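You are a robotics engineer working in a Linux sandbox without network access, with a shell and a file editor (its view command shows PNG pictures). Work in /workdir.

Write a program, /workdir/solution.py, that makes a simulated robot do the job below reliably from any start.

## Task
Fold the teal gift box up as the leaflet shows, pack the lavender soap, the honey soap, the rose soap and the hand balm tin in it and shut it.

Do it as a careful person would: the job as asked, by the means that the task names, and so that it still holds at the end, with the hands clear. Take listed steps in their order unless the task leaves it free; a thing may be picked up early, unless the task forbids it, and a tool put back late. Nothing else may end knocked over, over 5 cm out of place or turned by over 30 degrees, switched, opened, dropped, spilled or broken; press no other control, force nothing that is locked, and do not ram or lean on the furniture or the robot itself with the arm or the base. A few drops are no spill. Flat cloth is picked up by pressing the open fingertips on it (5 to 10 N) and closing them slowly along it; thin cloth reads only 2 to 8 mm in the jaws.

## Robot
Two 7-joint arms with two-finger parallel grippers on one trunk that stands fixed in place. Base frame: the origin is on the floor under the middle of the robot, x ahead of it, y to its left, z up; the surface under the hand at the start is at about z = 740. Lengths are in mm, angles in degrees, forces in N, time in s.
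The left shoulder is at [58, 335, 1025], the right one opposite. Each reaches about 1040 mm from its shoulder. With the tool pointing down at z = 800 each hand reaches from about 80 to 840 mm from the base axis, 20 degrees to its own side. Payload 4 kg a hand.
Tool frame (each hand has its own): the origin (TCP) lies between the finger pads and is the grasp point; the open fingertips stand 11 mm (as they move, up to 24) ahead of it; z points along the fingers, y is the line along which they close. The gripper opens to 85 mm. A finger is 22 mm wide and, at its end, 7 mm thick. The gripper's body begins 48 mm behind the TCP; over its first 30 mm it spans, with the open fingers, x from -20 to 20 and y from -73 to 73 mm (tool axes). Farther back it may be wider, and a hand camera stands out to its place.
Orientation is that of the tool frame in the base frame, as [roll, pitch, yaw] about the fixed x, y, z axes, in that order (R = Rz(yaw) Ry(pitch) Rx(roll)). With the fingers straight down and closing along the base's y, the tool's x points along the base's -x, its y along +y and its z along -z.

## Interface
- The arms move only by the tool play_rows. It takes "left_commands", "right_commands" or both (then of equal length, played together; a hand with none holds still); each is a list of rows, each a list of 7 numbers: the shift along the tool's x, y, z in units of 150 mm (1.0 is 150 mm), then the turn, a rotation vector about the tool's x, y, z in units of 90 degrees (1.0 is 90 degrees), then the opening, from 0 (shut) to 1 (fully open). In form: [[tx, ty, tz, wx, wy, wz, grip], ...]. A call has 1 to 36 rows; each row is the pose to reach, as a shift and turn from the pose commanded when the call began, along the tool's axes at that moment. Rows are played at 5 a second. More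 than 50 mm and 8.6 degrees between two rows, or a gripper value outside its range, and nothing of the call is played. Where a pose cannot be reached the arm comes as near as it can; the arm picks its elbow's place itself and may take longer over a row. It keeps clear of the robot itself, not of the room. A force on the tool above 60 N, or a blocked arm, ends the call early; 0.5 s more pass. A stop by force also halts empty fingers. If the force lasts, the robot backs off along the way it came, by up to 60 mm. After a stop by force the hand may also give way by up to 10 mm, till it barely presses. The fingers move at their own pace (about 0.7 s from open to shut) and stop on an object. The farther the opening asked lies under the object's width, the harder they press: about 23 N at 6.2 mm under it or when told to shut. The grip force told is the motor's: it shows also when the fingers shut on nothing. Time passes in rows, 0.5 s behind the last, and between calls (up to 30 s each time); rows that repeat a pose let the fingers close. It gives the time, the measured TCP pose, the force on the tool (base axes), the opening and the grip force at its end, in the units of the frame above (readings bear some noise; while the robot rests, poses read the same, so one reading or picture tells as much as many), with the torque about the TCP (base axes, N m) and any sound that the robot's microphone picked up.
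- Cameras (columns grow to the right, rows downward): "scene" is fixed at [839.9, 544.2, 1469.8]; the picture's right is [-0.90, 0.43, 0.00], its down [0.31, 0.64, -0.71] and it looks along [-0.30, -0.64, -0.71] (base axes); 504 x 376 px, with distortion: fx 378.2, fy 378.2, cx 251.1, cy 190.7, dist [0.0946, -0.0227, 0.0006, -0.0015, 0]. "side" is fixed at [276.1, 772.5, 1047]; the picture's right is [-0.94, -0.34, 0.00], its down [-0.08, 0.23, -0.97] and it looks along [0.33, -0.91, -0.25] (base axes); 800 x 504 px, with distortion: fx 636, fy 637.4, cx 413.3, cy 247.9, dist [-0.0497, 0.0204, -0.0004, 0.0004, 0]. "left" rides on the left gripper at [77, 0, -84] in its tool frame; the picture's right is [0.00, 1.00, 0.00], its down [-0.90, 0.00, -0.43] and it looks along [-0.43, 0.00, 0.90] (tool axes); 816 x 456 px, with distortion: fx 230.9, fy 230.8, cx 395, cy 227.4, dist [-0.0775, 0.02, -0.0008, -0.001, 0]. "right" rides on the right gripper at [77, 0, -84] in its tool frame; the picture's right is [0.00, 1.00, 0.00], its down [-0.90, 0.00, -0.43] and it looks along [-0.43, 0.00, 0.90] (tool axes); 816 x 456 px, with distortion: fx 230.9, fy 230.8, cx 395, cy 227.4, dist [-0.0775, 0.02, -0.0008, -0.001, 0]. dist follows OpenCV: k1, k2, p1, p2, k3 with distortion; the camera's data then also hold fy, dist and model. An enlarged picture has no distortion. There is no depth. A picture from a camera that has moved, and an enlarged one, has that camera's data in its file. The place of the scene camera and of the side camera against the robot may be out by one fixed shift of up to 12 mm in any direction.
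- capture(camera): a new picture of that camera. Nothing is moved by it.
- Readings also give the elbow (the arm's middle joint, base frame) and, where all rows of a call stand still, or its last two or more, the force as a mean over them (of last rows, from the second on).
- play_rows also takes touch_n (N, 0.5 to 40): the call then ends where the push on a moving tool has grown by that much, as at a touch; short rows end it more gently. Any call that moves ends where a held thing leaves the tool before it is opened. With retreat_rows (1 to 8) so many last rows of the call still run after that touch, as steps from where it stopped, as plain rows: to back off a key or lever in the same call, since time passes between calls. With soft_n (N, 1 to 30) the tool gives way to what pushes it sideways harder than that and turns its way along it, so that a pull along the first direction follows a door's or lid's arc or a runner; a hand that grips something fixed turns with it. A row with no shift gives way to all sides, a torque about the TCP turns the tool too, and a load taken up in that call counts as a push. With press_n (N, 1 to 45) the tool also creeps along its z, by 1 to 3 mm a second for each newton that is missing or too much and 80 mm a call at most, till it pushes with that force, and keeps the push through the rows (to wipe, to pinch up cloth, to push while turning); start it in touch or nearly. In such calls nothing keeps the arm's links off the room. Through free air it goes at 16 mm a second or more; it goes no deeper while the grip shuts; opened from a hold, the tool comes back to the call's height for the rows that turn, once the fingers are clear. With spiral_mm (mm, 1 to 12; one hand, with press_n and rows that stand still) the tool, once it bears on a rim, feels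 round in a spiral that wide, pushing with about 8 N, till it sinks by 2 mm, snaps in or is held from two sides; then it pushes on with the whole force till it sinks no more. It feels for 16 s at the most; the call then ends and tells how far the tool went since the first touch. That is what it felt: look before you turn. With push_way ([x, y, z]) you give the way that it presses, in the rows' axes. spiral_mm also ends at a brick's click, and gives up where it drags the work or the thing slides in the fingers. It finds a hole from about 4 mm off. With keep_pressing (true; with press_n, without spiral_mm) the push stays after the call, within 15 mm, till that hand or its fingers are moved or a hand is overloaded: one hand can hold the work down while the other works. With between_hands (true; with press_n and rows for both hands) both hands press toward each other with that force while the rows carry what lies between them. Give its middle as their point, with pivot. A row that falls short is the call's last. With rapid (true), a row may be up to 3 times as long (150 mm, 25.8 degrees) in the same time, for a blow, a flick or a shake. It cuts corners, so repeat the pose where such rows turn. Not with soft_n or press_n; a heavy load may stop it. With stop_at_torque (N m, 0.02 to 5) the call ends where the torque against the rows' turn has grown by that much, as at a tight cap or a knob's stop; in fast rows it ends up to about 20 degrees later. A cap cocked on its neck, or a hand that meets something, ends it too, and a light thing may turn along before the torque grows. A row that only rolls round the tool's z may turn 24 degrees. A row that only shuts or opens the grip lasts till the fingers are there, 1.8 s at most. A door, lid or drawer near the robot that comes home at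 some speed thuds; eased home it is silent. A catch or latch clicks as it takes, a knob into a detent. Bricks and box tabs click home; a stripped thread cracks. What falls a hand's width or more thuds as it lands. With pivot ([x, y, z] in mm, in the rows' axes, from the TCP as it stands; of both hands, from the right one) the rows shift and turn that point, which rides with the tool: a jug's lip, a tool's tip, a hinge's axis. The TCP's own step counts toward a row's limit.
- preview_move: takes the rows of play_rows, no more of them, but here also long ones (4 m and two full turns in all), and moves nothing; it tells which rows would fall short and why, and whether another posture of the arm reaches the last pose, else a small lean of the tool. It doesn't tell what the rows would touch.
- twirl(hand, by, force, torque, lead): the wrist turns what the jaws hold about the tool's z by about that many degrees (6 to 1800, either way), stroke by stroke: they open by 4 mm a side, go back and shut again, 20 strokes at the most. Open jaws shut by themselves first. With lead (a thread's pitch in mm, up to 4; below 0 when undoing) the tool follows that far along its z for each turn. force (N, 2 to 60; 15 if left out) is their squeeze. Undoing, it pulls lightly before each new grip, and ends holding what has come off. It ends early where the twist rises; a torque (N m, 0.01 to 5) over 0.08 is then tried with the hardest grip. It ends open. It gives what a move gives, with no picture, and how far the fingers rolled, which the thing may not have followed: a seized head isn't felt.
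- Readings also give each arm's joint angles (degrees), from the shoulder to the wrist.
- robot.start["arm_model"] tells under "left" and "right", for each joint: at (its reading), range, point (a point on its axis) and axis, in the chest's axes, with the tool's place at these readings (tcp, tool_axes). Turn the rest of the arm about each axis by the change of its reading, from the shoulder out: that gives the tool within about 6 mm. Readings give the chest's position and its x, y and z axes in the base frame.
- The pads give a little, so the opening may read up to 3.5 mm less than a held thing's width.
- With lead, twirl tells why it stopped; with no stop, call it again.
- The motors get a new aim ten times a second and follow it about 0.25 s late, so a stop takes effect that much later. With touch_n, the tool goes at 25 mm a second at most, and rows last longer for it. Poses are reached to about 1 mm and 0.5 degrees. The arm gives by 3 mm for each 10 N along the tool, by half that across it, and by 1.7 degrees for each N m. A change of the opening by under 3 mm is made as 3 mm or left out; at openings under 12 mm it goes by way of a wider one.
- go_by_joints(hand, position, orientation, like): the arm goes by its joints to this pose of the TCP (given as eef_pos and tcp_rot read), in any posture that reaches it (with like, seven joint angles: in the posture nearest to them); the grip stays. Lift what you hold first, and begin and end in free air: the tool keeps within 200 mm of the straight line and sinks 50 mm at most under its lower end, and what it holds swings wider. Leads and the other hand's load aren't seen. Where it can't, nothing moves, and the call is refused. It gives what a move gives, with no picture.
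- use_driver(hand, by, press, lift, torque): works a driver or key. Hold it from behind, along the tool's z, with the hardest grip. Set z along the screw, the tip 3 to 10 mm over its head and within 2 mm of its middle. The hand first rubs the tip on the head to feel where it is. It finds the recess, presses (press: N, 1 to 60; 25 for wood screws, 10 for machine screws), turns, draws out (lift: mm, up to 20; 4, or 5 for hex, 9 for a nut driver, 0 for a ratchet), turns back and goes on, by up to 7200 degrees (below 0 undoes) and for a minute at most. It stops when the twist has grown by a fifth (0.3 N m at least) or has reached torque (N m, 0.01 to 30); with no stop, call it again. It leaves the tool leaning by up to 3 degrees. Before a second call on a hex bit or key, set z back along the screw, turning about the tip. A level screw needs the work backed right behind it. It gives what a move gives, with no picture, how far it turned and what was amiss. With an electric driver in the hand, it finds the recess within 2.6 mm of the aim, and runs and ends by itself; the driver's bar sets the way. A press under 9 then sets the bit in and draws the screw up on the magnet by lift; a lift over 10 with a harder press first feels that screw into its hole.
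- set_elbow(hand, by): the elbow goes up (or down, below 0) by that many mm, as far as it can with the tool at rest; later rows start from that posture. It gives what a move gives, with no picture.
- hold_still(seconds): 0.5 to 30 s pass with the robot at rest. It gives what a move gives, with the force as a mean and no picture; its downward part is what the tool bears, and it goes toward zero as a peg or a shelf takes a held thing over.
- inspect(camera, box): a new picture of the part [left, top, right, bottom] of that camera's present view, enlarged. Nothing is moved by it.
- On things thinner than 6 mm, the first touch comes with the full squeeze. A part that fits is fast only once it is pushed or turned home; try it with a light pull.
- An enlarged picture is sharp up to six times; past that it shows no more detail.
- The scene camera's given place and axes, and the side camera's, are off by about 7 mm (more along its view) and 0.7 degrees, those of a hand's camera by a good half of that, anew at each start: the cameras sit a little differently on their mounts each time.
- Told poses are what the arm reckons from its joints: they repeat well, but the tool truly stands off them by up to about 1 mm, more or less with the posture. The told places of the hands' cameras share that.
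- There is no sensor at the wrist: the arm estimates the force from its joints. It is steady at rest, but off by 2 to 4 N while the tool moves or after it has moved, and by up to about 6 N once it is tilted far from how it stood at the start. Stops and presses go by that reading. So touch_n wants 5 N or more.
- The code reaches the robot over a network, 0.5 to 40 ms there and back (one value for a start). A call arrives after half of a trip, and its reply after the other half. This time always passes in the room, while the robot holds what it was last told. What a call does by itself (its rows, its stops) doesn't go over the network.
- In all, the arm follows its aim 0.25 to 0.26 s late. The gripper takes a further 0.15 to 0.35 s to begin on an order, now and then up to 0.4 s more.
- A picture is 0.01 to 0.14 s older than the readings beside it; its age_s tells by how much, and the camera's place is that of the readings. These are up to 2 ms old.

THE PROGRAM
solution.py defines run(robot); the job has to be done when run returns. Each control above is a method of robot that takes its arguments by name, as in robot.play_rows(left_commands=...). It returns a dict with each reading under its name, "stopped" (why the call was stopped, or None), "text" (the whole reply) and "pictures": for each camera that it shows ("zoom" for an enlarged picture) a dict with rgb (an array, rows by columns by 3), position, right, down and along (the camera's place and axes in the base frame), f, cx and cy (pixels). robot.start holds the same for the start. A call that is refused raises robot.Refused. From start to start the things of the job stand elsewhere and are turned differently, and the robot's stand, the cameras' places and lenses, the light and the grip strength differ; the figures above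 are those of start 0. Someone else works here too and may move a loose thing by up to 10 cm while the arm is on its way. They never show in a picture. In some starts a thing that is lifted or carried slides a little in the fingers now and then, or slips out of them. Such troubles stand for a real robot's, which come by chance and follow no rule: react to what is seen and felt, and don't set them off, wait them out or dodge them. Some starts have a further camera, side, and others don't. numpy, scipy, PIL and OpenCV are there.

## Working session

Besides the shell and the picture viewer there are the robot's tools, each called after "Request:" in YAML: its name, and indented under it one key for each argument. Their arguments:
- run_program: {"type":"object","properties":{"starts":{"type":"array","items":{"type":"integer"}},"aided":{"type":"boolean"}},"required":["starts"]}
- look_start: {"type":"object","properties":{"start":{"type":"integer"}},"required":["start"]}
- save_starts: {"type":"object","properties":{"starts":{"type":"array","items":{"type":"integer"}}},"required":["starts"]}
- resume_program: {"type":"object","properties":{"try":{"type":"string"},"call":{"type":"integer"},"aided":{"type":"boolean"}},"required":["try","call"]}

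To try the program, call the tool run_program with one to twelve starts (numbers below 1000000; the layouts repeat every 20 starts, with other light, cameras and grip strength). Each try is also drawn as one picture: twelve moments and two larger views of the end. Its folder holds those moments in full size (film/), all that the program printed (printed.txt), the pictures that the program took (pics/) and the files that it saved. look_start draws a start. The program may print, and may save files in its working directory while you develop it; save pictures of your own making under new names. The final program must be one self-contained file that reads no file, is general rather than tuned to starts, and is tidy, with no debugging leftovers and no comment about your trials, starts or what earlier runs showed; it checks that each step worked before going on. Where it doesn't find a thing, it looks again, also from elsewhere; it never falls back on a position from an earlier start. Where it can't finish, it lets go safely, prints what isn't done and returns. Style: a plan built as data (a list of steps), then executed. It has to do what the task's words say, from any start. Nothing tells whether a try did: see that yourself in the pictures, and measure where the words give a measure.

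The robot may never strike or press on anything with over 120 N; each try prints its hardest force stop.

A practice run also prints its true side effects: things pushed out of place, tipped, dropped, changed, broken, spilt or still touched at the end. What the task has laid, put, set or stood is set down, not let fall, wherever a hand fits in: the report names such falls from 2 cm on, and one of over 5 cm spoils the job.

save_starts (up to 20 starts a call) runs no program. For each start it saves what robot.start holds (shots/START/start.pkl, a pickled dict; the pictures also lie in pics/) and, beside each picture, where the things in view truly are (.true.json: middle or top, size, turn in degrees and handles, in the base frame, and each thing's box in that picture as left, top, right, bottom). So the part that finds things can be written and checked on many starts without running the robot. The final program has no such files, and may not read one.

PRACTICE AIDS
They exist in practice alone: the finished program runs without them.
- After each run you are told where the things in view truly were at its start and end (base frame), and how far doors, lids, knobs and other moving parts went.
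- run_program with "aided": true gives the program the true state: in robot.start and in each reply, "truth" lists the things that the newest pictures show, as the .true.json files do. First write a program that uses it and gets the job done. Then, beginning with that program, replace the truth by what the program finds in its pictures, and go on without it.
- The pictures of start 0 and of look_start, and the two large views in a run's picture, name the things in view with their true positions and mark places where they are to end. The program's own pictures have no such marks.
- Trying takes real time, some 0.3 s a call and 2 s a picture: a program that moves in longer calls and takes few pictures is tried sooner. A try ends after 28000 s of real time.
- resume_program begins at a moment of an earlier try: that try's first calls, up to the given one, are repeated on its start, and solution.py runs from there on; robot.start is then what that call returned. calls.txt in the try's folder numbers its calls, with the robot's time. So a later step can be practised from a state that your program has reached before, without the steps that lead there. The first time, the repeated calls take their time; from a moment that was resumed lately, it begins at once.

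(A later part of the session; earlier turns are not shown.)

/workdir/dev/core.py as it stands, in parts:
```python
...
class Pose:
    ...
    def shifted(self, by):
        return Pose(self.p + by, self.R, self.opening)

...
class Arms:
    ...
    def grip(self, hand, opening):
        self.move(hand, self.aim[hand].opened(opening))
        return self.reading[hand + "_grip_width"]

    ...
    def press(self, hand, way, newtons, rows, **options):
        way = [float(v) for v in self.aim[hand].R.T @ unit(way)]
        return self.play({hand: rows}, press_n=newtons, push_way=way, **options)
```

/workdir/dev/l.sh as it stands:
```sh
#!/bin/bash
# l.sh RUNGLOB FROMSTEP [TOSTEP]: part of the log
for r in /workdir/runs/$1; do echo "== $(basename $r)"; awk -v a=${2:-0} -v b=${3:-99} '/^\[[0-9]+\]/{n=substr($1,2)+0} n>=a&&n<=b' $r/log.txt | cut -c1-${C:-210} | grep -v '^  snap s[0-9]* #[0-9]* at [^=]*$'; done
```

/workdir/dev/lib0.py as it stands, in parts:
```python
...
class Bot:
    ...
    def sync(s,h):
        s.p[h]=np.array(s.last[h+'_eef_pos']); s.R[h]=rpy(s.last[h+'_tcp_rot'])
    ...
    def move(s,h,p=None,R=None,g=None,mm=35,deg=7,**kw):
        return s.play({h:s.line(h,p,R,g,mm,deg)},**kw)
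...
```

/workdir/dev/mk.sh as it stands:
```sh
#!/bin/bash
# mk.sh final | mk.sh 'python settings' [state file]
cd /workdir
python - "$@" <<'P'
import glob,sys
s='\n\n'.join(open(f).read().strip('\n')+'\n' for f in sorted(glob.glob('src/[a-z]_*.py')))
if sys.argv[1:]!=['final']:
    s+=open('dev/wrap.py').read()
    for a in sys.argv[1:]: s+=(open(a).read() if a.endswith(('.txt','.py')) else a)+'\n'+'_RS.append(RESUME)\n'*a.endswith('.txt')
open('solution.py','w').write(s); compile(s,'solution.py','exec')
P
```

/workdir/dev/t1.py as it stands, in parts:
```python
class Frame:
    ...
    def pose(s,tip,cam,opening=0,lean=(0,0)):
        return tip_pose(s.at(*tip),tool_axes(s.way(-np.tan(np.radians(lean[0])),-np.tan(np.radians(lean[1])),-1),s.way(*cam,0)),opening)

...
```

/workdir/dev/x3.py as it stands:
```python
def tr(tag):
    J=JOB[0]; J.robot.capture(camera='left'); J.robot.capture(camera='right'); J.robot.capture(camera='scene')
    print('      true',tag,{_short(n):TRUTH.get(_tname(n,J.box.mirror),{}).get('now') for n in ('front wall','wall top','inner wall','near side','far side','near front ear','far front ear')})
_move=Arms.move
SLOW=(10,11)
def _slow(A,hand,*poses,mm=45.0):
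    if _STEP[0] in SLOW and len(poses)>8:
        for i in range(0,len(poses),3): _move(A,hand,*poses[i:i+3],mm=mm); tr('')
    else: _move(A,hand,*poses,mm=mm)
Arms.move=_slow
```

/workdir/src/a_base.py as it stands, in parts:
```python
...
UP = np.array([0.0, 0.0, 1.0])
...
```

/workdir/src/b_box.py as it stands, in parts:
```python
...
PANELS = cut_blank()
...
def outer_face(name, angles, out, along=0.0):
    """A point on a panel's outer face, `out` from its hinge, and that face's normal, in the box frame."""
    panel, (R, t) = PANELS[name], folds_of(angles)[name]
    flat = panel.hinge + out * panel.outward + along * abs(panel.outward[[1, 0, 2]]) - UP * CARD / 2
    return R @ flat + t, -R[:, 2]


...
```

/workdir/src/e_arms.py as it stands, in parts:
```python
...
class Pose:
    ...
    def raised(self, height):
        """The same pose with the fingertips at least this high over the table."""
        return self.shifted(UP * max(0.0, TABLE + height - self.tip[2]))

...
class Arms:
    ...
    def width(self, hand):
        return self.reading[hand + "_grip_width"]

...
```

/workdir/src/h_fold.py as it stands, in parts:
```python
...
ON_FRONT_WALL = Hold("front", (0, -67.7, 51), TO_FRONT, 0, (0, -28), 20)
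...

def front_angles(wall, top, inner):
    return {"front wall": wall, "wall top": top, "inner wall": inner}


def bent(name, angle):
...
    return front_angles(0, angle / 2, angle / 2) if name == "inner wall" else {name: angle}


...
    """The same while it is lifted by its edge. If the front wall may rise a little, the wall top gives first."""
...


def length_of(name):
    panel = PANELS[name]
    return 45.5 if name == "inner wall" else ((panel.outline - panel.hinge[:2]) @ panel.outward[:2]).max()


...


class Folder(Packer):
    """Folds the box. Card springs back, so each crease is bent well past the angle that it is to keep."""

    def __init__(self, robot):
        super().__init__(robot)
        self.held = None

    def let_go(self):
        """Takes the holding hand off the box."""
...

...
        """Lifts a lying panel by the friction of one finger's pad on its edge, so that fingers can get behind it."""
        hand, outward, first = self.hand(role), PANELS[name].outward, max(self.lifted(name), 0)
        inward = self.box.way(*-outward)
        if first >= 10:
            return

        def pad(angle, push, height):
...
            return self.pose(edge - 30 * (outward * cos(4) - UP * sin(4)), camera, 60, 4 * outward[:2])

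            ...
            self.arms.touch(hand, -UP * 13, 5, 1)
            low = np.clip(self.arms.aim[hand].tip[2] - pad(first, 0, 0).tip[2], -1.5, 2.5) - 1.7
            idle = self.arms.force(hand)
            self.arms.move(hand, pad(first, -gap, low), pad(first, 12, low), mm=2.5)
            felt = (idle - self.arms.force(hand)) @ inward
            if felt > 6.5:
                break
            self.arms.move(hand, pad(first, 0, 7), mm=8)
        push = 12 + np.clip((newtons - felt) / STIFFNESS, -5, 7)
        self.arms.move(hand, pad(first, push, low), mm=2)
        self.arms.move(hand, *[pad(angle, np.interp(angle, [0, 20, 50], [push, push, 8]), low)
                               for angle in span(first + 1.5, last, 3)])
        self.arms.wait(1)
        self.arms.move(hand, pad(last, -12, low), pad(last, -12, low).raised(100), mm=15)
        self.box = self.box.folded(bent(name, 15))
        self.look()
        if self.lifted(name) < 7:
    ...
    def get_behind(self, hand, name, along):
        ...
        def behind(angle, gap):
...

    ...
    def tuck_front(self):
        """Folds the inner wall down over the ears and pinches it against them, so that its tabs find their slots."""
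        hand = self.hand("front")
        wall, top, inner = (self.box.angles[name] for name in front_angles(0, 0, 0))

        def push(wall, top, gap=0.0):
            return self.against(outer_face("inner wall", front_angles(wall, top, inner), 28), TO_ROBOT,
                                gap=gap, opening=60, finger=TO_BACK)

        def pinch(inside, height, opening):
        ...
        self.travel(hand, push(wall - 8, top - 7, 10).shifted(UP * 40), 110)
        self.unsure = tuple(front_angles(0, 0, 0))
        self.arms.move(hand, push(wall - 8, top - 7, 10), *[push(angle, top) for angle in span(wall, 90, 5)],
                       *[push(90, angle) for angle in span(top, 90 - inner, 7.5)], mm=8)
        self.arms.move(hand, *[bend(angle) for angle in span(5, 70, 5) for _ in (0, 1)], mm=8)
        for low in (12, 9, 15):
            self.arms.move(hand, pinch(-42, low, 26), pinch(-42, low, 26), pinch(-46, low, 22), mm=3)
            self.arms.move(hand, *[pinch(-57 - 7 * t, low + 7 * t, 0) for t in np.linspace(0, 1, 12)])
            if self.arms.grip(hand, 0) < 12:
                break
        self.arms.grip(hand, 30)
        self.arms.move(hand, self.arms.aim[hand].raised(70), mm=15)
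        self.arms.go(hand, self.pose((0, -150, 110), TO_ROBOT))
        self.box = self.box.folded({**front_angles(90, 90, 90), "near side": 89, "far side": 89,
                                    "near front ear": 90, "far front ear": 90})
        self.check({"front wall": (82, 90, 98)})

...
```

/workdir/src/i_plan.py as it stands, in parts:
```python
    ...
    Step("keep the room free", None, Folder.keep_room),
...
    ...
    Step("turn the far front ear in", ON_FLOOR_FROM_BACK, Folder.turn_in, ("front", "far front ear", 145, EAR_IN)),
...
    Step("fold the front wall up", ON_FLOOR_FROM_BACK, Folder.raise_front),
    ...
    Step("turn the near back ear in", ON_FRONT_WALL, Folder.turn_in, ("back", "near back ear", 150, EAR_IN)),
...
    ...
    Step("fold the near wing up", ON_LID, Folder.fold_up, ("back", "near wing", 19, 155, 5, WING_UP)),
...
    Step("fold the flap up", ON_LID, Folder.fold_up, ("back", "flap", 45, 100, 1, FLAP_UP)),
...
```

Request:
resume_program:
  try: "055_start4"
  call: 156
  aided: true

```text
start 4: the program ran to its end; ended at 314 s after 83 calls; force stops 0; side effects: gift box is still touched; picture: runs/058_start4/film.png
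truly, at the start (base frame, mm): teal gift box middle [538.0, 34.0, 741.0], turned -23.0 degrees; lavender soap middle [438.0, 329.0, 750.0], turned -137.0 degrees; teal gift box inside top [539.0, 36.0, 743.0], turned -23.0 degrees; honey soap middle [677.0, 379.0, 750.0], turned -11.0 degrees; rose soap middle [469.0, -200.0, 750.0], turned 95.0 degrees; hand balm tin middle [611.0, -381.0, 749.0], turned -115.0 degrees; teal gift box left lid wing middle [502.0, 244.0, 741.0], turned to 0.0 degrees (shut 90.0, open 0.0); teal gift box lid flap middle [638.0, 271.0, 741.0], turned to 0.0 degrees (shut 90.0, open 0.0); teal gift box inner wall middle [482.0, -100.0, 741.0], turned to -0.0 degrees (shut 90.0, open 0.0); teal gift box lid middle [607.0, 196.0, 741.0], turned to -0.0 degrees (shut 90.0, open 0.0); teal gift box wall top middle [493.0, -75.0, 741.0], turned to -0.0 degrees (shut 90.0, open 0.0); teal gift box front wall middle [503.0, -50.0, 741.0], turned to -0.0 degrees (shut 90.0, open 0.0); teal gift box right front ear middle [618.0, -100.0, 741.0], turned to -0.0 degrees (shut 90.0, open 0.0); teal gift box left back ear middle [458.0, 166.0, 741.0], turned to 0.0 degrees (shut 90.0, open 0.0); teal gift box back wall middle [574.0, 118.0, 741.0], turned to -0.0 degrees (shut 90.0, open 0.0); teal gift box right lid wing middle [714.0, 154.0, 741.0], turned to 0.0 degrees (shut 90.0, open 0.0)
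truly, at the end (base frame, mm): teal gift box middle [484.0, -26.0, 741.0], turned 0.0 degrees; lavender soap middle [435.0, 410.0, 750.0], turned 90.0 degrees; teal gift box inside top [484.0, -24.0, 743.0], turned 0.0 degrees; honey soap middle [677.0, 379.0, 750.0], turned -11.0 degrees; rose soap middle [467.0, -290.0, 750.0], turned 89.0 degrees; hand balm tin middle [611.0, -381.0, 749.0], turned -115.0 degrees; teal gift box back wall middle [484.0, 65.0, 742.0], turned to 0.4 degrees (shut 90.0, open 0.0); teal gift box inner wall middle [484.0, -124.0, 809.0], turned to 1.5 degrees (shut 90.0, open 0.0); teal gift box left side middle [380.0, -26.0, 765.0], turned to 83.3 degrees (shut 90.0, open 0.0); teal gift box wall top middle [484.0, -123.0, 782.0], turned to 36.5 degrees (shut 90.0, open 0.0); teal gift box right side middle [589.0, -26.0, 765.0], turned to 82.3 degrees (shut 90.0, open 0.0); teal gift box left back ear middle [372.0, 63.0, 764.0], turned to -18.9 degrees (shut 90.0, open 0.0); teal gift box right back ear middle [594.0, 64.0, 765.0], turned to -9.7 degrees (shut 90.0, open 0.0); teal gift box front wall middle [484.0, -108.0, 760.0], turned to 50.4 degrees (shut 90.0, open 0.0); teal gift box left front ear middle [409.0, -93.0, 769.0], turned to 81.8 degrees (shut 90.0, open 0.0); teal gift box lid middle [485.0, 150.0, 742.0], turned to -0.5 degrees (shut 90.0, open 0.0)
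truly, parts that move: teal gift box left lid wing turns from 90 (shut) to 0 (open) degrees: 0 at the start, 0 to 0 on the way, 0 at the end; teal gift box lid flap turns from 90 (shut) to 0 (open) degrees: 0 at the start, 0 to 0 on the way, -0 at the end; teal gift box inner wall turns from 90 (shut) to 0 (open) degrees: -0 at the start, -0.1 to 14.8 on the way, 1.5 at the end; teal gift box lid turns from 90 (shut) to 0 (open) degrees: -0 at the start, -0.5 to -0 on the way, -0.5 at the end; teal gift box wall top turns from 90 (shut) to 0 (open) degrees: -0 at the start, -0 to 66.2 on the way, 36.5 at the end; teal gift box front wall turns from 90 (shut) to 0 (open) degrees: -0 at the start, -0 to 92.4 on the way, 50.4 at the end; teal gift box right front ear turns from 90 (shut) to 0 (open) degrees: -0 at the start, -25.4 to 138.4 on the way, 111.8 at the end; teal gift box left back ear turns from 90 (shut) to 0 (open) degrees: 0 at the start, -42.6 to 0 on the way, -18.9 at the end
Done: the box is folded, packed and shut.
```

```bash
cd /workdir; C=200 dev/l.sh '058*' 10 13 | tr -d "'" | awk '/true/{printf "%s",$0;next}{printf "\n%s",$0}'
```

```text
== 058_start4
[10] lift the inner wall #156 t=269 wall=255
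   #157 t=270 L[-3.6 34.9 6.9] F[-2 7 34] w53 
   #158 t=272 R[-0.2 -139.7 9.4] F[-2 0 0] w60 
   #159 t=273 R[-0.6 -139.7 9.3] F[-1 0 0] w60 
   #160 t=276 R[-0.0 -139.8 2.5] F[-1 0 0] w60 
   #161 t=277 R[0.7 -135.2 1.9] F[-3 -15 4] w63 
   #162 t=278 R[0.7 -135.2 1.9] F[-3 -15 4] w63 
   #163 t=279 R[0.9 -134.9 6.2] F[-3 -14 0] w63       true  {fw: 0.9, wt: 1.9, iw: 1.7, ns: 83.0, fs: 80.6, nfe: 79.0, ffe: 78.3}
   #167 t=280 R[0.6 -133.8 13.4] F[0 -15 0] w63       true  {fw: 1.1, wt: 6.1, iw: 5.9, ns: 83.0, fs: 80.6, nfe: 79.0, ffe: 78.3}
   #171 t=282 R[0.6 -131.3 21.7] F[0 -15 2] w63       true  {fw: 1.7, wt: 10.3, iw: 10.1, ns: 83.0, fs: 80.6, nfe: 79.0, ffe: 78.3}
   #175 t=283 R[0.4 -128.7 28.5] F[0 -14 3] w63       true  {fw: 3.1, wt: 13.4, iw: 13.0, ns: 83.0, fs: 80.6, nfe: 79.0, ffe: 78.3}
   #179 t=284 R[0.6 -124.9 35.7] F[-3 -14 3] w63       true  {fw: 4.8, wt: 17.3, iw: 14.8, ns: 83.0, fs: 80.6, nfe: 79.0, ffe: 78.3}
   #183 t=285 R[0.6 -118.8 40.8] F[-2 -10 3] w62       true  {fw: 1.1, wt: 32.9, iw: 14.8, ns: 83.0, fs: 80.6, nfe: 79.0, ffe: 78.3}
   #187 t=286 R[0.2 -111.0 46.4] F[0 -9 5] w62       true  {fw: -0.0, wt: 45.2, iw: 14.8, ns: 83.0, fs: 80.6, nfe: 79.0, ffe: 78.3}
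   #191 t=288 
   #192 t=290 R[0.1 -126.5 100.2] F[0 0 -2] w60 
  look(292/297) #194 at [484.0 -26.0] 359.9 err [0.4 -0.1] -0.1 fw=2/1 wt=15/20 iw=4/-0 ns=82/83 fs=81/81 nfe=80/79 ffe=78/78 nbe=-20/-19 fbe=-10/-10
[11] fold the front wall up #194 t=290 wall=290
   #195 t=294 R[0.3 -185.1 6.0] F[-1 -1 -1] w0 
   #196 t=296 R[-0.5 -172.4 12.1] F[-2 -5 -1] w0       true  {fw: 0.3, wt: 25.9, iw: 2.5, ns: 83.0, fs: 80.6, nfe: 79.0, ffe: 78.3}
   #200 t=297 R[-0.3 -167.5 20.9] F[-2 -5 -1] w0       true  {fw: 1.7, wt: 32.1, iw: 5.1, ns: 83.0, fs: 80.6, nfe: 79.0, ffe: 78.3}
   #204 t=298 R[-0.0 -161.3 28.3] F[-2 -5 1] w0       true  {fw: 2.6, wt: 38.7, iw: 7.9, ns: 83.0, fs: 80.6, nfe: 79.0, ffe: 78.3}
   #208 t=299 R[-0.3 -158.8 30.3] F[-3 -6 2] w0       true  {fw: 2.6, wt: 41.4, iw: 9.0, ns: 83.0, fs: 80.6, nfe: 79.0, ffe: 78.3}
   #212 t=301 R[1.0 -125.6 47.6] F[-1 -6 -1] w0       true  {fw: 16.4, wt: 64.8, iw: 9.7, ns: 83.0, fs: 80.6, nfe: 79.0, ffe: 78.3}
   #216 t=302 R[0.8 -109.2 59.6] F[0 -6 -1] w0       true  {fw: 33.5, wt: 66.1, iw: 9.4, ns: 83.0, fs: 80.6, nfe: 79.0, ffe: 78.3}
   #220 t=303 R[0.7 -88.9 66.9] F[-1 -6 2] w0       true  {fw: 52.3, wt: 65.8, iw: 9.0, ns: 81.5, fs: 79.7, nfe: 80.9, ffe: 79.6}
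   #224 t=304 R[1.0 -66.7 67.3] F[-3 -2 2] w0       true  {fw: 71.4, wt: 65.9, iw: 8.9, ns: 80.0, fs: 77.8, nfe: 85.2, ffe: 84.5}
   #228 t=306 R[0.9 -46.9 61.6] F[0 -3 4] w0       true  {fw: 89.9, wt: 63.9, iw: 8.8, ns: 81.5, fs: 80.0, nfe: 104.1, ffe: 107.6}
   #232 t=306 R[1.0 -43.9 59.0] F[-2 -7 8] w0       true  {fw: 92.4, wt: 63.5, iw: 10.9, ns: 82.5, fs: 81.3, nfe: 107.6, ffe: 111.1}
   #236 t=310 
   #237 t=314 R[-0.4 -160.9 109.9] F[-1 1 0] w0 
  look(128/138) #239 at [484.0 -26.0] 359.8 err [0.3 -0.1] -0.2 fw=50/50 wt=35/36 nfe=81/82 ffe=80/112 fbe=-11/-10
Done: the box is folded, packed and shut.
```

```bash
cd /workdir; python - <<'E'
p='src/h_fold.py'; s=open(p).read()
a=s.index("def bent(name, angle)"); b=s.index("class Folder")
s=s[:a]+'''def bent(name, angle):
    """The angles of the creases when a panel stands at this angle to the table; the inner wall hangs on two."""
    return front_angles(0, angle / 2, angle / 2) if name == "inner wall" else {name: angle}


def sprung(name, angle):
    """The same while it is lifted by its edge. If the front wall may rise a little, its own crease gives first."""
    wall, inner = np.interp(angle, [0, 33, 37, 50], [0, 11, 7, 0]), np.interp(angle, [0, 33, 37], [0, 11, 15])
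    return front_angles(wall, angle - wall - inner, inner) if name == "inner wall" else {name: angle}


def length_of(name):
    panel = PANELS[name]
    return 45.5 if name == "inner wall" else ((panel.outline - panel.hinge[:2]) @ panel.outward[:2]).max()


def free_edge(name, along, angles):
    return outer_face(name, angles, length_of(name), along)[0]


'''+s[b:]
s=s.replace("If the front wall may rise a little, its own crease gives first.","If the front wall may rise a little, the wall top gives first.")
s=s.replace('''            edge = free_edge(name, along, angle) - push * outward
            edge[2] += height - free_edge(name, along, first)[2]
''','''            edge = free_edge(name, along, sprung(name, angle)) - push * outward
            edge[2] += height - free_edge(name, along, sprung(name, first))[2]
''')
s=s.replace('''            return self.pose(free_edge(name, along, angle) + (11 + gap) * outward - UP * 11, outward[:2]).raised(1)''','''            edge = free_edge(name, along, bent(name, angle))
            return self.pose(edge + (11 + gap) * outward - UP * 11, outward[:2]).raised(1)''')
s=s.replace("def lift(self, role, name, along, camera, last):","def lift(self, role, name, along, camera, newtons, last):")
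s=s.replace("np.clip((EDGE_PUSH - felt) / STIFFNESS, 0, 7)","np.clip((newtons - felt) / STIFFNESS, -5, 7)").replace("EDGE_PUSH, STIFFNESS = 20, 1.7","STIFFNESS = 1.7")
s=s.replace('''        if self.arms.width(hand) < 12:
            self.arms.press(hand, -UP, 42, [self.arms.aim[hand]] * 12)
            self.arms.move(hand, self.arms.aim[hand].shifted(UP * 14), mm=5)
            self.arms.sync(hand)
''','')
s=s.replace("pinches it against them and draws its tabs into the floor's slots.","and pinches it against them, so that its tabs find their slots.").replace("ears, and pinches","ears and pinches")
open(p,'w').write(s)
p='src/i_plan.py'; s=open(p).read()
s=s.replace("TO_FRONT, 30))","TO_FRONT, 20, 35))").replace("TO_BACK, 45))","TO_BACK, 20, 45))").replace("AWAY, 45))","AWAY, 20, 45))").replace("AWAY, 60))","AWAY, 9, 62))")
open(p,'w').write(s)
E
grep -n "Folder.lift" src/i_plan.py; dev/mk.sh 'VERBOSE_STEPS=(10,12,13);LAST_STEP=13;TRIES=1' runs/055_start4/state10_156.txt dev/x3.py 'SLOW=(10,)'
```

```text
12:    Step("lift the near side", ON_FLOOR_FROM_BACK, Folder.lift, ("front", "near side", -25, TO_FRONT, 20, 35)),
13:    Step("lift the far side", ON_FLOOR_FROM_BACK, Folder.lift, ("front", "far side", -25, TO_FRONT, 20, 35)),
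18:    Step("lift the inner wall", ON_FLOOR_FROM_BACK, Folder.lift, ("front", "inner wall", 0, AWAY, 9, 62)),
24:    Step("lift the near wing", ON_LID, Folder.lift, ("back", "near wing", 6, TO_BACK, 20, 45)),
25:    Step("lift the far wing", ON_LID, Folder.lift, ("back", "far wing", 6, TO_BACK, 20, 45)),
28:    Step("lift the flap", ON_LID, Folder.lift, ("back", "flap", 55, AWAY, 20, 45)),
```

Request:
resume_program:
  try: "055_start4"
  call: 156
  aided: true

```text
start 4: the program ran to its end; ended at 348 s after 66 calls; force stops 0; side effects: gift box is still touched; picture: runs/059_start4/film.png
truly, at the start (base frame, mm): teal gift box middle [538.0, 34.0, 741.0], turned -23.0 degrees; lavender soap middle [438.0, 329.0, 750.0], turned -137.0 degrees; teal gift box inside top [539.0, 36.0, 743.0], turned -23.0 degrees; honey soap middle [677.0, 379.0, 750.0], turned -11.0 degrees; rose soap middle [469.0, -200.0, 750.0], turned 95.0 degrees; hand balm tin middle [611.0, -381.0, 749.0], turned -115.0 degrees; teal gift box left lid wing middle [502.0, 244.0, 741.0], turned to 0.0 degrees (shut 90.0, open 0.0); teal gift box lid flap middle [638.0, 271.0, 741.0], turned to 0.0 degrees (shut 90.0, open 0.0); teal gift box inner wall middle [482.0, -100.0, 741.0], turned to -0.0 degrees (shut 90.0, open 0.0); teal gift box lid middle [607.0, 196.0, 741.0], turned to -0.0 degrees (shut 90.0, open 0.0); teal gift box wall top middle [493.0, -75.0, 741.0], turned to -0.0 degrees (shut 90.0, open 0.0); teal gift box front wall middle [503.0, -50.0, 741.0], turned to -0.0 degrees (shut 90.0, open 0.0); teal gift box right front ear middle [618.0, -100.0, 741.0], turned to -0.0 degrees (shut 90.0, open 0.0); teal gift box left back ear middle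 [458.0, 166.0, 741.0], turned to 0.0 degrees (shut 90.0, open 0.0); teal gift box back wall middle [574.0, 118.0, 741.0], turned to -0.0 degrees (shut 90.0, open 0.0); teal gift box right lid wing middle [714.0, 154.0, 741.0], turned to 0.0 degrees (shut 90.0, open 0.0)
truly, at the end (base frame, mm): teal gift box middle [484.0, -28.0, 741.0], turned -1.0 degrees; lavender soap middle [435.0, 410.0, 750.0], turned 90.0 degrees; teal gift box inside top [484.0, -26.0, 743.0], turned -1.0 degrees; honey soap middle [677.0, 379.0, 750.0], turned -11.0 degrees; rose soap middle [467.0, -290.0, 750.0], turned 89.0 degrees; hand balm tin middle [611.0, -381.0, 749.0], turned -115.0 degrees; teal gift box wall top middle [483.0, -91.0, 790.0], turned to 89.7 degrees (shut 90.0, open 0.0); teal gift box back wall middle [485.0, 63.0, 742.0], turned to 0.0 degrees (shut 90.0, open 0.0); teal gift box inner wall middle [483.0, -87.0, 766.0], turned to 89.4 degrees (shut 90.0, open 0.0); teal gift box front wall middle [483.0, -95.0, 766.0], turned to 89.4 degrees (shut 90.0, open 0.0); teal gift box left front ear middle [411.0, -91.0, 766.0], turned to 89.6 degrees (shut 90.0, open 0.0); teal gift box left side middle [382.0, -27.0, 766.0], turned to 89.2 degrees (shut 90.0, open 0.0); teal gift box right side middle [586.0, -29.0, 766.0], turned to 89.2 degrees (shut 90.0, open 0.0); teal gift box left back ear middle [374.0, 62.0, 765.0], turned to -18.9 degrees (shut 90.0, open 0.0); teal gift box right back ear middle [591.0, 61.0, 765.0], turned to -9.7 degrees (shut 90.0, open 0.0); teal gift box lid middle [485.0, 148.0, 742.0], turned to -0.0 degrees (shut 90.0, open 0.0)
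truly, parts that move: teal gift box left lid wing turns from 90 (shut) to 0 (open) degrees: 0 at the start, 0 to 0 on the way, 0 at the end; teal gift box lid flap turns from 90 (shut) to 0 (open) degrees: 0 at the start, 0 to 0 on the way, 0 at the end; teal gift box inner wall turns from 90 (shut) to 0 (open) degrees: -0 at the start, -0 to 109.2 on the way, 89.4 at the end; teal gift box lid turns from 90 (shut) to 0 (open) degrees: -0 at the start, -0.5 to -0 on the way, -0 at the end; teal gift box wall top turns from 90 (shut) to 0 (open) degrees: -0 at the start, -0 to 97.7 on the way, 89.7 at the end; teal gift box front wall turns from 90 (shut) to 0 (open) degrees: -0 at the start, -0 to 92.4 on the way, 89.4 at the end; teal gift box right front ear turns from 90 (shut) to 0 (open) degrees: -0 at the start, -0 to 110.3 on the way, 89.6 at the end; teal gift box left back ear turns from 90 (shut) to 0 (open) degrees: 0 at the start, -18.9 to 0 on the way, -18.9 at the end
Done: the box is folded, packed and shut.
```

```bash
cd /workdir; C=200 dev/l.sh '059*' 10 13 | tr -d "'" | sed 's/, ns:.*}/}/' | awk '/true/{printf "%s",$0;next}{printf "\n%s",$0}'
```

```text
== 059_start4
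[10] lift the inner wall #156 t=269 wall=0
   #157 t=270 L[-3.8 34.9 7.0] F[-2 7 34] w53 
   #158 t=272 R[-0.0 -139.5 9.4] F[-2 0 0] w60 
   #159 t=273 R[-0.4 -139.5 9.3] F[-1 0 0] w60 
   #160 t=276 R[-0.2 -139.7 2.4] F[-1 0 0] w60 
   #161 t=277 R[1.1 -135.1 2.0] F[-3 -14 4] w63 
   #162 t=278 R[1.0 -135.3 2.1] F[-2 -10 4] w62 
   #163 t=280 R[1.0 -134.8 8.2] F[-1 -10 0] w62       true  {fw: 1.9, wt: 2.1, iw: 1.9}
   #167 t=281 R[0.7 -133.4 18.3] F[-1 -10 0] w62       true  {fw: 4.0, wt: 6.1, iw: 5.7}
   #171 t=282 R[0.8 -130.5 28.4] F[-1 -10 1] w62       true  {fw: 6.5, wt: 9.6, iw: 9.0}
   #175 t=283 R[1.0 -126.5 37.6] F[1 -10 1] w62       true  {fw: 9.9, wt: 12.3, iw: 11.4}
   #179 t=284 R[0.7 -124.9 39.1] F[-2 -13 2] w62       true  {fw: 8.9, wt: 14.3, iw: 13.6}
   #183 t=286 R[1.0 -118.6 41.3] F[-1 -9 3] w62       true  {fw: 1.7, wt: 32.2, iw: 15.1}
   #187 t=287 R[0.7 -110.9 46.4] F[0 -8 4] w62       true  {fw: -0.0, wt: 45.0, iw: 15.1}
   #191 t=287 R[0.7 -107.9 48.4] F[-3 -6 2] w62       true  {fw: 0.7, wt: 49.8, iw: 14.8}
   #195 t=289 
   #196 t=291 R[-0.1 -123.5 100.0] F[-1 0 -1] w60 
  look(299/301) #198 at [484.0 -26.0] 359.9 err [0.4 -0.4] -0.1 wt=16/23 iw=10/3 ns=81/83 fs=81/81 nfe=81/79 ffe=79/78 nbe=-19/-19 fbe=-10/-10
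[11] fold the front wall up #198 t=291 wall=46
  look(131/141) #205 at [484.0 -26.0] 359.9 err [0.1 -0.1] -0.1 fw=50/50 wt=34/34 iw=4/4 nfe=81/81 ffe=80/110 nbe=-21/-19 fbe=-11/-10
[12] fold the inner wall down #205 t=309 wall=73
   #206 t=317 R[-0.3 -167.2 100.5] F[0 -1 0] w60 
   #207 t=317 R[0.9 -168.8 100.5] F[-1 0 -1] w60 
   #208 t=323 R[0.6 -63.4 54.4] F[-1 1 5] w60 
   #209 t=329 R[1.1 -56.7 18.3] F[0 -2 9] w23 
   #210 t=331 R[1.4 -57.1 14.3] F[-1 -1 5] w22 
   #211 t=334 R[0.0 -64.6 15.6] F[3 1 -7] w10 
   #212 t=335 R[-0.0 -64.7 16.1] F[-1 0 -8] w10 
   #213 t=337 R[-0.1 -64.8 17.3] F[0 1 -1] w30 
   #214 t=338 R[0.0 -64.2 70.5] F[-1 0 0] w30 
   #215 t=339 R[0.2 -150.1 109.9] F[-2 1 0] w0 
  look(292/316) #217 at [483.0 -28.0] 359.4 err [-0.7 0.3] 0.4 fw=90/90 wt=90/78 iw=90/101 ns=89/89 fs=88/89 nfe=85/90 ffe=90/90 nbe=-18/-19
[13] press its tabs home #217 t=339 wall=116
   #218 t=341 R[0.3 -61.5 66.7] F[-2 0 1] w0 
   #219 t=342 R[0.2 -60.8 66.1] F[-1 -2 1] w0 
   #220 t=345 R[0.3 -60.7 51.6] F[-1 0 0] w0 heard: click, click
   #221 t=347 R[0.5 -59.5 50.0] F[-6 -3 25] w0 
   #222 t=348 R[0.4 -61.3 65.9] F[-1 -1 -1] w0 
Done: the box is folded, packed and shut.
```

```bash
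cd /workdir; python - <<'E'
p='src/h_fold.py'; s=open(p).read()
s=s.replace('''            if self.arms.grip(hand, 0) < 12:
                break
''','''            if self.arms.grip(hand, 0) < 12:
                self.arms.move(hand, self.arms.aim[hand].shifted(-UP * 10), mm=3)
                break
''')
open(p,'w').write(s)
E
dev/mk.sh 'VERBOSE_STEPS=()'
```

```text
(no output)
```

Request:
run_program:
  starts: [8,9,10,6]
  aided: true

```text
start 8: the program ran to its end; ended at 853 s after 469 calls; force stops 2, the hardest at 89 N; side effects: none; picture: runs/060_start8/film.png
truly, at the start (base frame, mm): teal gift box middle [567.0, -88.0, 741.0], turned 4.0 degrees; lavender soap middle [494.0, 234.0, 750.0], turned 130.0 degrees; teal gift box inside top [567.0, -87.0, 743.0], turned 4.0 degrees; honey soap middle [584.0, 230.0, 750.0], turned -128.0 degrees; rose soap middle [629.0, -374.0, 750.0], turned -26.0 degrees; hand balm tin middle [519.0, -356.0, 749.0], turned -15.0 degrees; teal gift box lid flap middle [551.0, 169.0, 741.0], turned to -0.0 degrees (shut 90.0, open 0.0); teal gift box lid middle [556.0, 88.0, 741.0], turned to -0.0 degrees (shut 90.0, open 0.0); teal gift box left lid wing middle [441.0, 83.0, 741.0], turned to 0.0 degrees (shut 90.0, open 0.0); teal gift box right lid wing middle [670.0, 98.0, 741.0], turned to 0.0 degrees (shut 90.0, open 0.0); teal gift box back wall middle [561.0, 2.0, 741.0], turned to -0.0 degrees (shut 90.0, open 0.0); teal gift box left front ear middle [448.0, -188.0, 741.0], turned to -0.0 degrees (shut 90.0, open 0.0); teal gift box left back ear middle [436.0, -6.0, 741.0], turned to 0.0 degrees (shut 90.0, open 0.0); teal gift box inner wall middle [576.0, -233.0, 741.0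], turned to -0.0 degrees (shut 90.0, open 0.0); teal gift box wall top middle [574.0, -206.0, 741.0], turned to -0.0 degrees (shut 90.0, open 0.0); teal gift box front wall middle [573.0, -179.0, 741.0], turned to -0.0 degrees (shut 90.0, open 0.0)
truly, at the end (base frame, mm): teal gift box middle [526.0, -51.0, 741.0], turned 0.0 degrees; lavender soap middle [482.0, -20.0, 753.0], turned 180.0 degrees; teal gift box inside top [526.0, -49.0, 743.0], turned 0.0 degrees; honey soap middle [570.0, -21.0, 753.0], turned 180.0 degrees; rose soap middle [481.0, -74.0, 753.0], turned -1.0 degrees; hand balm tin middle [569.0, -74.0, 752.0], turned -30.0 degrees; teal gift box lid middle [526.0, -44.0, 789.0], turned to 93.5 degrees (shut 90.0, open 0.0); teal gift box back wall middle [526.0, 17.0, 766.0], turned to 87.4 degrees (shut 90.0, open 0.0); teal gift box wall top middle [526.0, -114.0, 790.0], turned to 88.7 degrees (shut 90.0, open 0.0); teal gift box left back ear middle [452.0, 13.0, 766.0], turned to 89.4 degrees (shut 90.0, open 0.0); teal gift box right back ear middle [601.0, 12.0, 766.0], turned to 89.4 degrees (shut 90.0, open 0.0); teal gift box front wall middle [526.0, -118.0, 766.0], turned to 89.4 degrees (shut 90.0, open 0.0); teal gift box inner wall middle [526.0, -111.0, 766.0], turned to 90.5 degrees (shut 90.0, open 0.0); teal gift box lid flap middle [526.0, -106.0, 768.0], turned to 86.2 degrees (shut 90.0, open 0.0); teal gift box left lid wing middle [429.0, -46.0, 771.0], turned to 88.9 degrees (shut 90.0, open 0.0); teal gift box right lid wing middle [624.0, -47.0, 771.0], turned to 88.2 degrees (shut 90.0, open 0.0)
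truly, parts that move: teal gift box lid flap turns from 90 (shut) to 0 (open) degrees: -0 at the start, -0 to 109.7 on the way, 86.2 at the end; teal gift box lid turns from 90 (shut) to 0 (open) degrees: -0 at the start, -0.5 to 93.5 on the way, 93.5 at the end; teal gift box left lid wing turns from 90 (shut) to 0 (open) degrees: 0 at the start, 0 to 153.5 on the way, 88.9 at the end; teal gift box right lid wing turns from 90 (shut) to 0 (open) degrees: 0 at the start, 0 to 152.2 on the way, 88.2 at the end; teal gift box back wall turns from 90 (shut) to 0 (open) degrees: -0 at the start, -0.1 to 90.5 on the way, 87.4 at the end; teal gift box left front ear turns from 90 (shut) to 0 (open) degrees: -0 at the start, -35.6 to 137.6 on the way, 89.6 at the end; teal gift box left back ear turns from 90 (shut) to 0 (open) degrees: 0 at the start, -35.6 to 147.6 on the way, 89.4 at the end; teal gift box inner wall turns from 90 (shut) to 0 (open) degrees: -0 at the start, -0 to 109.3 on the way, 90.5 at the end
Could not lift the near wing: the near wing slipped off the finger.
   ^ step 16 call #195
Could not lift the near wing: the near wing slipped off the finger.
   ^ step 16 call #224
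Could not shut the lid: a move was cut short: stopped in row 14 (left hand): the force on the tool passed its limit at 60 N (the readings are from after the stop); the commanded pose is now the measured one.
   ^ step 27 call #422
Could not shut the lid: a move was cut short: stopped in row 14 (left hand): the force on the tool passed its limit at 89 N (the readings are from after the stop); the commanded pose is now the measured one.
   ^ step 27 call #437
Done: the box is folded, packed and shut.

start 9: the program ran to its end; ended at 746 s after 401 calls; force stops 0; side effects: none; picture: runs/060_start9/film.png
truly, at the start (base frame, mm): teal gift box middle [527.0, -136.0, 741.0], turned -3.0 degrees; lavender soap middle [489.0, 262.0, 750.0], turned 142.0 degrees; teal gift box inside top [527.0, -134.0, 743.0], turned -3.0 degrees; honey soap middle [648.0, 228.0, 750.0], turned 114.0 degrees; rose soap middle [442.0, -360.0, 750.0], turned -58.0 degrees; hand balm tin middle [780.0, -364.0, 749.0], turned 29.0 degrees; teal gift box inner wall middle [520.0, -281.0, 741.0], turned to -0.0 degrees (shut 90.0, open 0.0); teal gift box wall top middle [522.0, -254.0, 741.0], turned to -0.0 degrees (shut 90.0, open 0.0); teal gift box left front ear middle [397.0, -222.0, 741.0], turned to -0.0 degrees (shut 90.0, open 0.0); teal gift box front wall middle [523.0, -227.0, 741.0], turned to -0.0 degrees (shut 90.0, open 0.0); teal gift box left lid wing middle [421.0, 48.0, 741.0], turned to 0.0 degrees (shut 90.0, open 0.0); teal gift box lid flap middle [540.0, 121.0, 741.0], turned to 0.0 degrees (shut 90.0, open 0.0); teal gift box lid middle [536.0, 40.0, 741.0], turned to -0.0 degrees (shut 90.0, open 0.0); teal gift box left side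 middle [402.0, -130.0, 741.0], turned to 0.0 degrees (shut 90.0, open 0.0); teal gift box left back ear middle [406.0, -40.0, 741.0], turned to 0.0 degrees (shut 90.0, open 0.0); teal gift box right front ear middle [648.0, -235.0, 741.0], turned to -0.0 degrees (shut 90.0, open 0.0)
truly, at the end (base frame, mm): teal gift box middle [521.0, -49.0, 741.0], turned 0.0 degrees; lavender soap middle [476.0, -20.0, 753.0], turned 179.0 degrees; teal gift box inside top [521.0, -47.0, 743.0], turned 0.0 degrees; honey soap middle [565.0, -20.0, 753.0], turned 180.0 degrees; rose soap middle [478.0, -72.0, 753.0], turned -1.0 degrees; hand balm tin middle [566.0, -73.0, 752.0], turned 14.0 degrees; teal gift box back wall middle [522.0, 18.0, 766.0], turned to 87.5 degrees (shut 90.0, open 0.0); teal gift box lid middle [521.0, -42.0, 788.0], turned to 94.0 degrees (shut 90.0, open 0.0); teal gift box left back ear middle [447.0, 15.0, 766.0], turned to 89.4 degrees (shut 90.0, open 0.0); teal gift box wall top middle [521.0, -113.0, 790.0], turned to 89.3 degrees (shut 90.0, open 0.0); teal gift box right back ear middle [596.0, 14.0, 766.0], turned to 89.4 degrees (shut 90.0, open 0.0); teal gift box front wall middle [521.0, -116.0, 766.0], turned to 89.4 degrees (shut 90.0, open 0.0); teal gift box inner wall middle [521.0, -109.0, 766.0], turned to 89.8 degrees (shut 90.0, open 0.0); teal gift box left lid wing middle [424.0, -44.0, 770.0], turned to 89.0 degrees (shut 90.0, open 0.0); teal gift box lid flap middle [521.0, -104.0, 767.0], turned to 85.7 degrees (shut 90.0, open 0.0); teal gift box right lid wing middle [619.0, -45.0, 770.0], turned to 89.2 degrees (shut 90.0, open 0.0)
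truly, parts that move: teal gift box inner wall turns from 90 (shut) to 0 (open) degrees: -0 at the start, -0 to 109.4 on the way, 89.8 at the end; teal gift box wall top turns from 90 (shut) to 0 (open) degrees: -0 at the start, -0 to 98.3 on the way, 89.3 at the end; teal gift box left front ear turns from 90 (shut) to 0 (open) degrees: -0 at the start, -35.8 to 138.8 on the way, 89.6 at the end; teal gift box front wall turns from 90 (shut) to 0 (open) degrees: -0 at the start, -0 to 92.7 on the way, 89.4 at the end; teal gift box left lid wing turns from 90 (shut) to 0 (open) degrees: 0 at the start, 0 to 153.9 on the way, 89 at the end; teal gift box lid flap turns from 90 (shut) to 0 (open) degrees: 0 at the start, 0 to 109.3 on the way, 85.7 at the end; teal gift box lid turns from 90 (shut) to 0 (open) degrees: -0 at the start, -0.5 to 94 on the way, 94 at the end; teal gift box left side turns from 90 (shut) to 0 (open) degrees: 0 at the start, 0 to 148 on the way, 89.2 at the end
Could not pack the honey soap: a move was cut short: stopped in row 11 (left hand): the held thing left the tool; the commanded pose is now the measured one.
   ^ step 24 call #305
Done: the box is folded, packed and shut.

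start 10: the program ran to its end; ended at 738 s after 392 calls; force stops 0; side effects: none; picture: runs/060_start10/film.png
truly, at the start (base frame, mm): teal gift box middle [523.0, -77.0, 741.0], turned 37.0 degrees; lavender soap middle [647.0, 265.0, 750.0], turned 173.0 degrees; teal gift box inside top [522.0, -76.0, 743.0], turned 37.0 degrees; honey soap middle [526.0, 297.0, 750.0], turned 158.0 degrees; rose soap middle [592.0, -441.0, 750.0], turned -148.0 degrees; hand balm tin middle [535.0, -345.0, 749.0], turned -91.0 degrees; teal gift box right lid wing middle [506.0, 135.0, 741.0], turned to 0.0 degrees (shut 90.0, open 0.0); teal gift box right back ear middle [568.0, 71.0, 741.0], turned to 0.0 degrees (shut 90.0, open 0.0); teal gift box left front ear middle [479.0, -227.0, 741.0], turned to -0.0 degrees (shut 90.0, open 0.0); teal gift box lid middle [416.0, 63.0, 741.0], turned to -0.0 degrees (shut 90.0, open 0.0); teal gift box left side middle [423.0, -153.0, 741.0], turned to 0.0 degrees (shut 90.0, open 0.0); teal gift box back wall middle [468.0, -5.0, 741.0], turned to -0.0 degrees (shut 90.0, open 0.0); teal gift box front wall middle [578.0, -149.0, 741.0], turned to -0.0 degrees (shut 90.0, open 0.0); teal gift box wall top middle [594.0, -171.0, 741.0], turned to -0.0 degrees (shut 90.0, open 0.0); teal gift box inner wall middle [611.0, -192.0, 741.0], turned to -0.0 degrees (shut 90.0, open 0.0); teal gift box right side middle [623.0, -1.0, 741.0], turned to 0.0 degrees (shut 90.0, open 0.0)
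truly, at the end (base frame, mm): teal gift box middle [518.0, -35.0, 741.0], turned 3.0 degrees; lavender soap middle [472.0, -8.0, 753.0], turned -177.0 degrees; teal gift box inside top [518.0, -33.0, 743.0], turned 3.0 degrees; honey soap middle [560.0, -3.0, 753.0], turned -177.0 degrees; rose soap middle [474.0, -59.0, 753.0], turned -177.0 degrees; hand balm tin middle [562.0, -57.0, 752.0], turned -103.0 degrees; teal gift box lid middle [517.0, -28.0, 789.0], turned to 92.9 degrees (shut 90.0, open 0.0); teal gift box back wall middle [514.0, 33.0, 766.0], turned to 87.4 degrees (shut 90.0, open 0.0); teal gift box wall top middle [521.0, -98.0, 790.0], turned to 89.4 degrees (shut 90.0, open 0.0); teal gift box left back ear middle [440.0, 25.0, 766.0], turned to 89.4 degrees (shut 90.0, open 0.0); teal gift box right back ear middle [589.0, 33.0, 766.0], turned to 89.4 degrees (shut 90.0, open 0.0); teal gift box front wall middle [522.0, -101.0, 766.0], turned to 89.4 degrees (shut 90.0, open 0.0); teal gift box lid flap middle [521.0, -90.0, 769.0], turned to 86.7 degrees (shut 90.0, open 0.0); teal gift box inner wall middle [521.0, -94.0, 766.0], turned to 89.7 degrees (shut 90.0, open 0.0); teal gift box left lid wing middle [420.0, -36.0, 771.0], turned to 89.0 degrees (shut 90.0, open 0.0); teal gift box right lid wing middle [615.0, -25.0, 771.0], turned to 89.4 degrees (shut 90.0, open 0.0)
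truly, parts that move: teal gift box right lid wing turns from 90 (shut) to 0 (open) degrees: 0 at the start, 0 to 154.2 on the way, 89.4 at the end; teal gift box right back ear turns from 90 (shut) to 0 (open) degrees: 0 at the start, -26.5 to 146.2 on the way, 89.4 at the end; teal gift box left front ear turns from 90 (shut) to 0 (open) degrees: -0 at the start, -35.9 to 139.3 on the way, 89.6 at the end; teal gift box lid turns from 90 (shut) to 0 (open) degrees: -0 at the start, -0.4 to 92.9 on the way, 92.9 at the end; teal gift box left side turns from 90 (shut) to 0 (open) degrees: 0 at the start, 0 to 148.1 on the way, 89.2 at the end; teal gift box back wall turns from 90 (shut) to 0 (open) degrees: -0 at the start, -0.1 to 90.5 on the way, 87.4 at the end; teal gift box front wall turns from 90 (shut) to 0 (open) degrees: -0 at the start, -0 to 92.7 on the way, 89.4 at the end; teal gift box wall top turns from 90 (shut) to 0 (open) degrees: -0 at the start, -0 to 98.3 on the way, 89.4 at the end
Done: the box is folded, packed and shut.

start 6: the program ran to its end; ended at 773 s after 419 calls; force stops 1, the hardest at 60 N; side effects: none; picture: runs/060_start6/film.png
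truly, at the start (base frame, mm): teal gift box middle [429.0, -27.0, 741.0], turned -11.0 degrees; lavender soap middle [302.0, 227.0, 750.0], turned -72.0 degrees; teal gift box inside top [429.0, -26.0, 743.0], turned -11.0 degrees; honey soap middle [542.0, 274.0, 750.0], turned 23.0 degrees; rose soap middle [351.0, -457.0, 750.0], turned -2.0 degrees; hand balm tin middle [280.0, -267.0, 749.0], turned 70.0 degrees; teal gift box lid middle [462.0, 146.0, 741.0], turned to -0.0 degrees (shut 90.0, open 0.0); teal gift box lid flap middle [476.0, 225.0, 741.0], turned to 0.0 degrees (shut 90.0, open 0.0); teal gift box left lid wing middle [349.0, 170.0, 741.0], turned to 0.0 degrees (shut 90.0, open 0.0); teal gift box inner wall middle [402.0, -170.0, 741.0], turned to -0.0 degrees (shut 90.0, open 0.0); teal gift box right front ear middle [535.0, -141.0, 741.0], turned to -0.0 degrees (shut 90.0, open 0.0); teal gift box wall top middle [407.0, -144.0, 741.0], turned to -0.0 degrees (shut 90.0, open 0.0); teal gift box back wall middle [446.0, 62.0, 741.0], turned to -0.0 degrees (shut 90.0, open 0.0); teal gift box front wall middle [412.0, -117.0, 741.0], turned to -0.0 degrees (shut 90.0, open 0.0); teal gift box left back ear middle [322.0, 84.0, 741.0], turned to 0.0 degrees (shut 90.0, open 0.0); teal gift box right lid wing middle [575.0, 127.0, 741.0], turned to 0.0 degrees (shut 90.0, open 0.0)
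truly, at the end (base frame, mm): teal gift box middle [447.0, -34.0, 741.0], turned -1.0 degrees; lavender soap middle [404.0, -2.0, 753.0], turned -2.0 degrees; teal gift box inside top [447.0, -33.0, 743.0], turned -1.0 degrees; honey soap middle [492.0, -4.0, 753.0], turned -3.0 degrees; rose soap middle [401.0, -50.0, 753.0], turned -2.0 degrees; hand balm tin middle [489.0, -55.0, 752.0], turned 129.0 degrees; teal gift box lid middle [448.0, -27.0, 788.0], turned to 93.6 degrees (shut 90.0, open 0.0); teal gift box back wall middle [449.0, 33.0, 766.0], turned to 87.4 degrees (shut 90.0, open 0.0); teal gift box wall top middle [446.0, -98.0, 790.0], turned to 89.7 degrees (shut 90.0, open 0.0); teal gift box left back ear middle [374.0, 31.0, 765.0], turned to 89.4 degrees (shut 90.0, open 0.0); teal gift box right back ear middle [524.0, 27.0, 766.0], turned to 89.4 degrees (shut 90.0, open 0.0); teal gift box front wall middle [446.0, -101.0, 766.0], turned to 89.4 degrees (shut 90.0, open 0.0); teal gift box inner wall middle [446.0, -94.0, 766.0], turned to 89.5 degrees (shut 90.0, open 0.0); teal gift box lid flap middle [446.0, -90.0, 768.0], turned to 86.0 degrees (shut 90.0, open 0.0); teal gift box left lid wing middle [350.0, -28.0, 770.0], turned to 89.8 degrees (shut 90.0, open 0.0); teal gift box right lid wing middle [545.0, -32.0, 770.0], turned to 89.3 degrees (shut 90.0, open 0.0)
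truly, parts that move: teal gift box lid turns from 90 (shut) to 0 (open) degrees: -0 at the start, -0.5 to 93.6 on the way, 93.6 at the end; teal gift box lid flap turns from 90 (shut) to 0 (open) degrees: 0 at the start, 0 to 110.6 on the way, 86 at the end; teal gift box left lid wing turns from 90 (shut) to 0 (open) degrees: 0 at the start, 0 to 154.6 on the way, 89.8 at the end; teal gift box inner wall turns from 90 (shut) to 0 (open) degrees: -0 at the start, -0 to 108.9 on the way, 89.5 at the end; teal gift box right front ear turns from 90 (shut) to 0 (open) degrees: -0 at the start, -23.9 to 139.5 on the way, 89.6 at the end; teal gift box wall top turns from 90 (shut) to 0 (open) degrees: -0 at the start, -0 to 97.9 on the way, 89.7 at the end; teal gift box back wall turns from 90 (shut) to 0 (open) degrees: -0 at the start, -0.1 to 90.5 on the way, 87.4 at the end; teal gift box front wall turns from 90 (shut) to 0 (open) degrees: -0 at the start, -0 to 92.3 on the way, 89.4 at the end
Could not shut the lid: a move was cut short: stopped in row 14 (left hand): the force on the tool passed its limit at 60 N (the readings are from after the stop); the commanded pose is now the measured one.
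   ^ step 27 call #387
Done: the box is folded, packed and shut.
```

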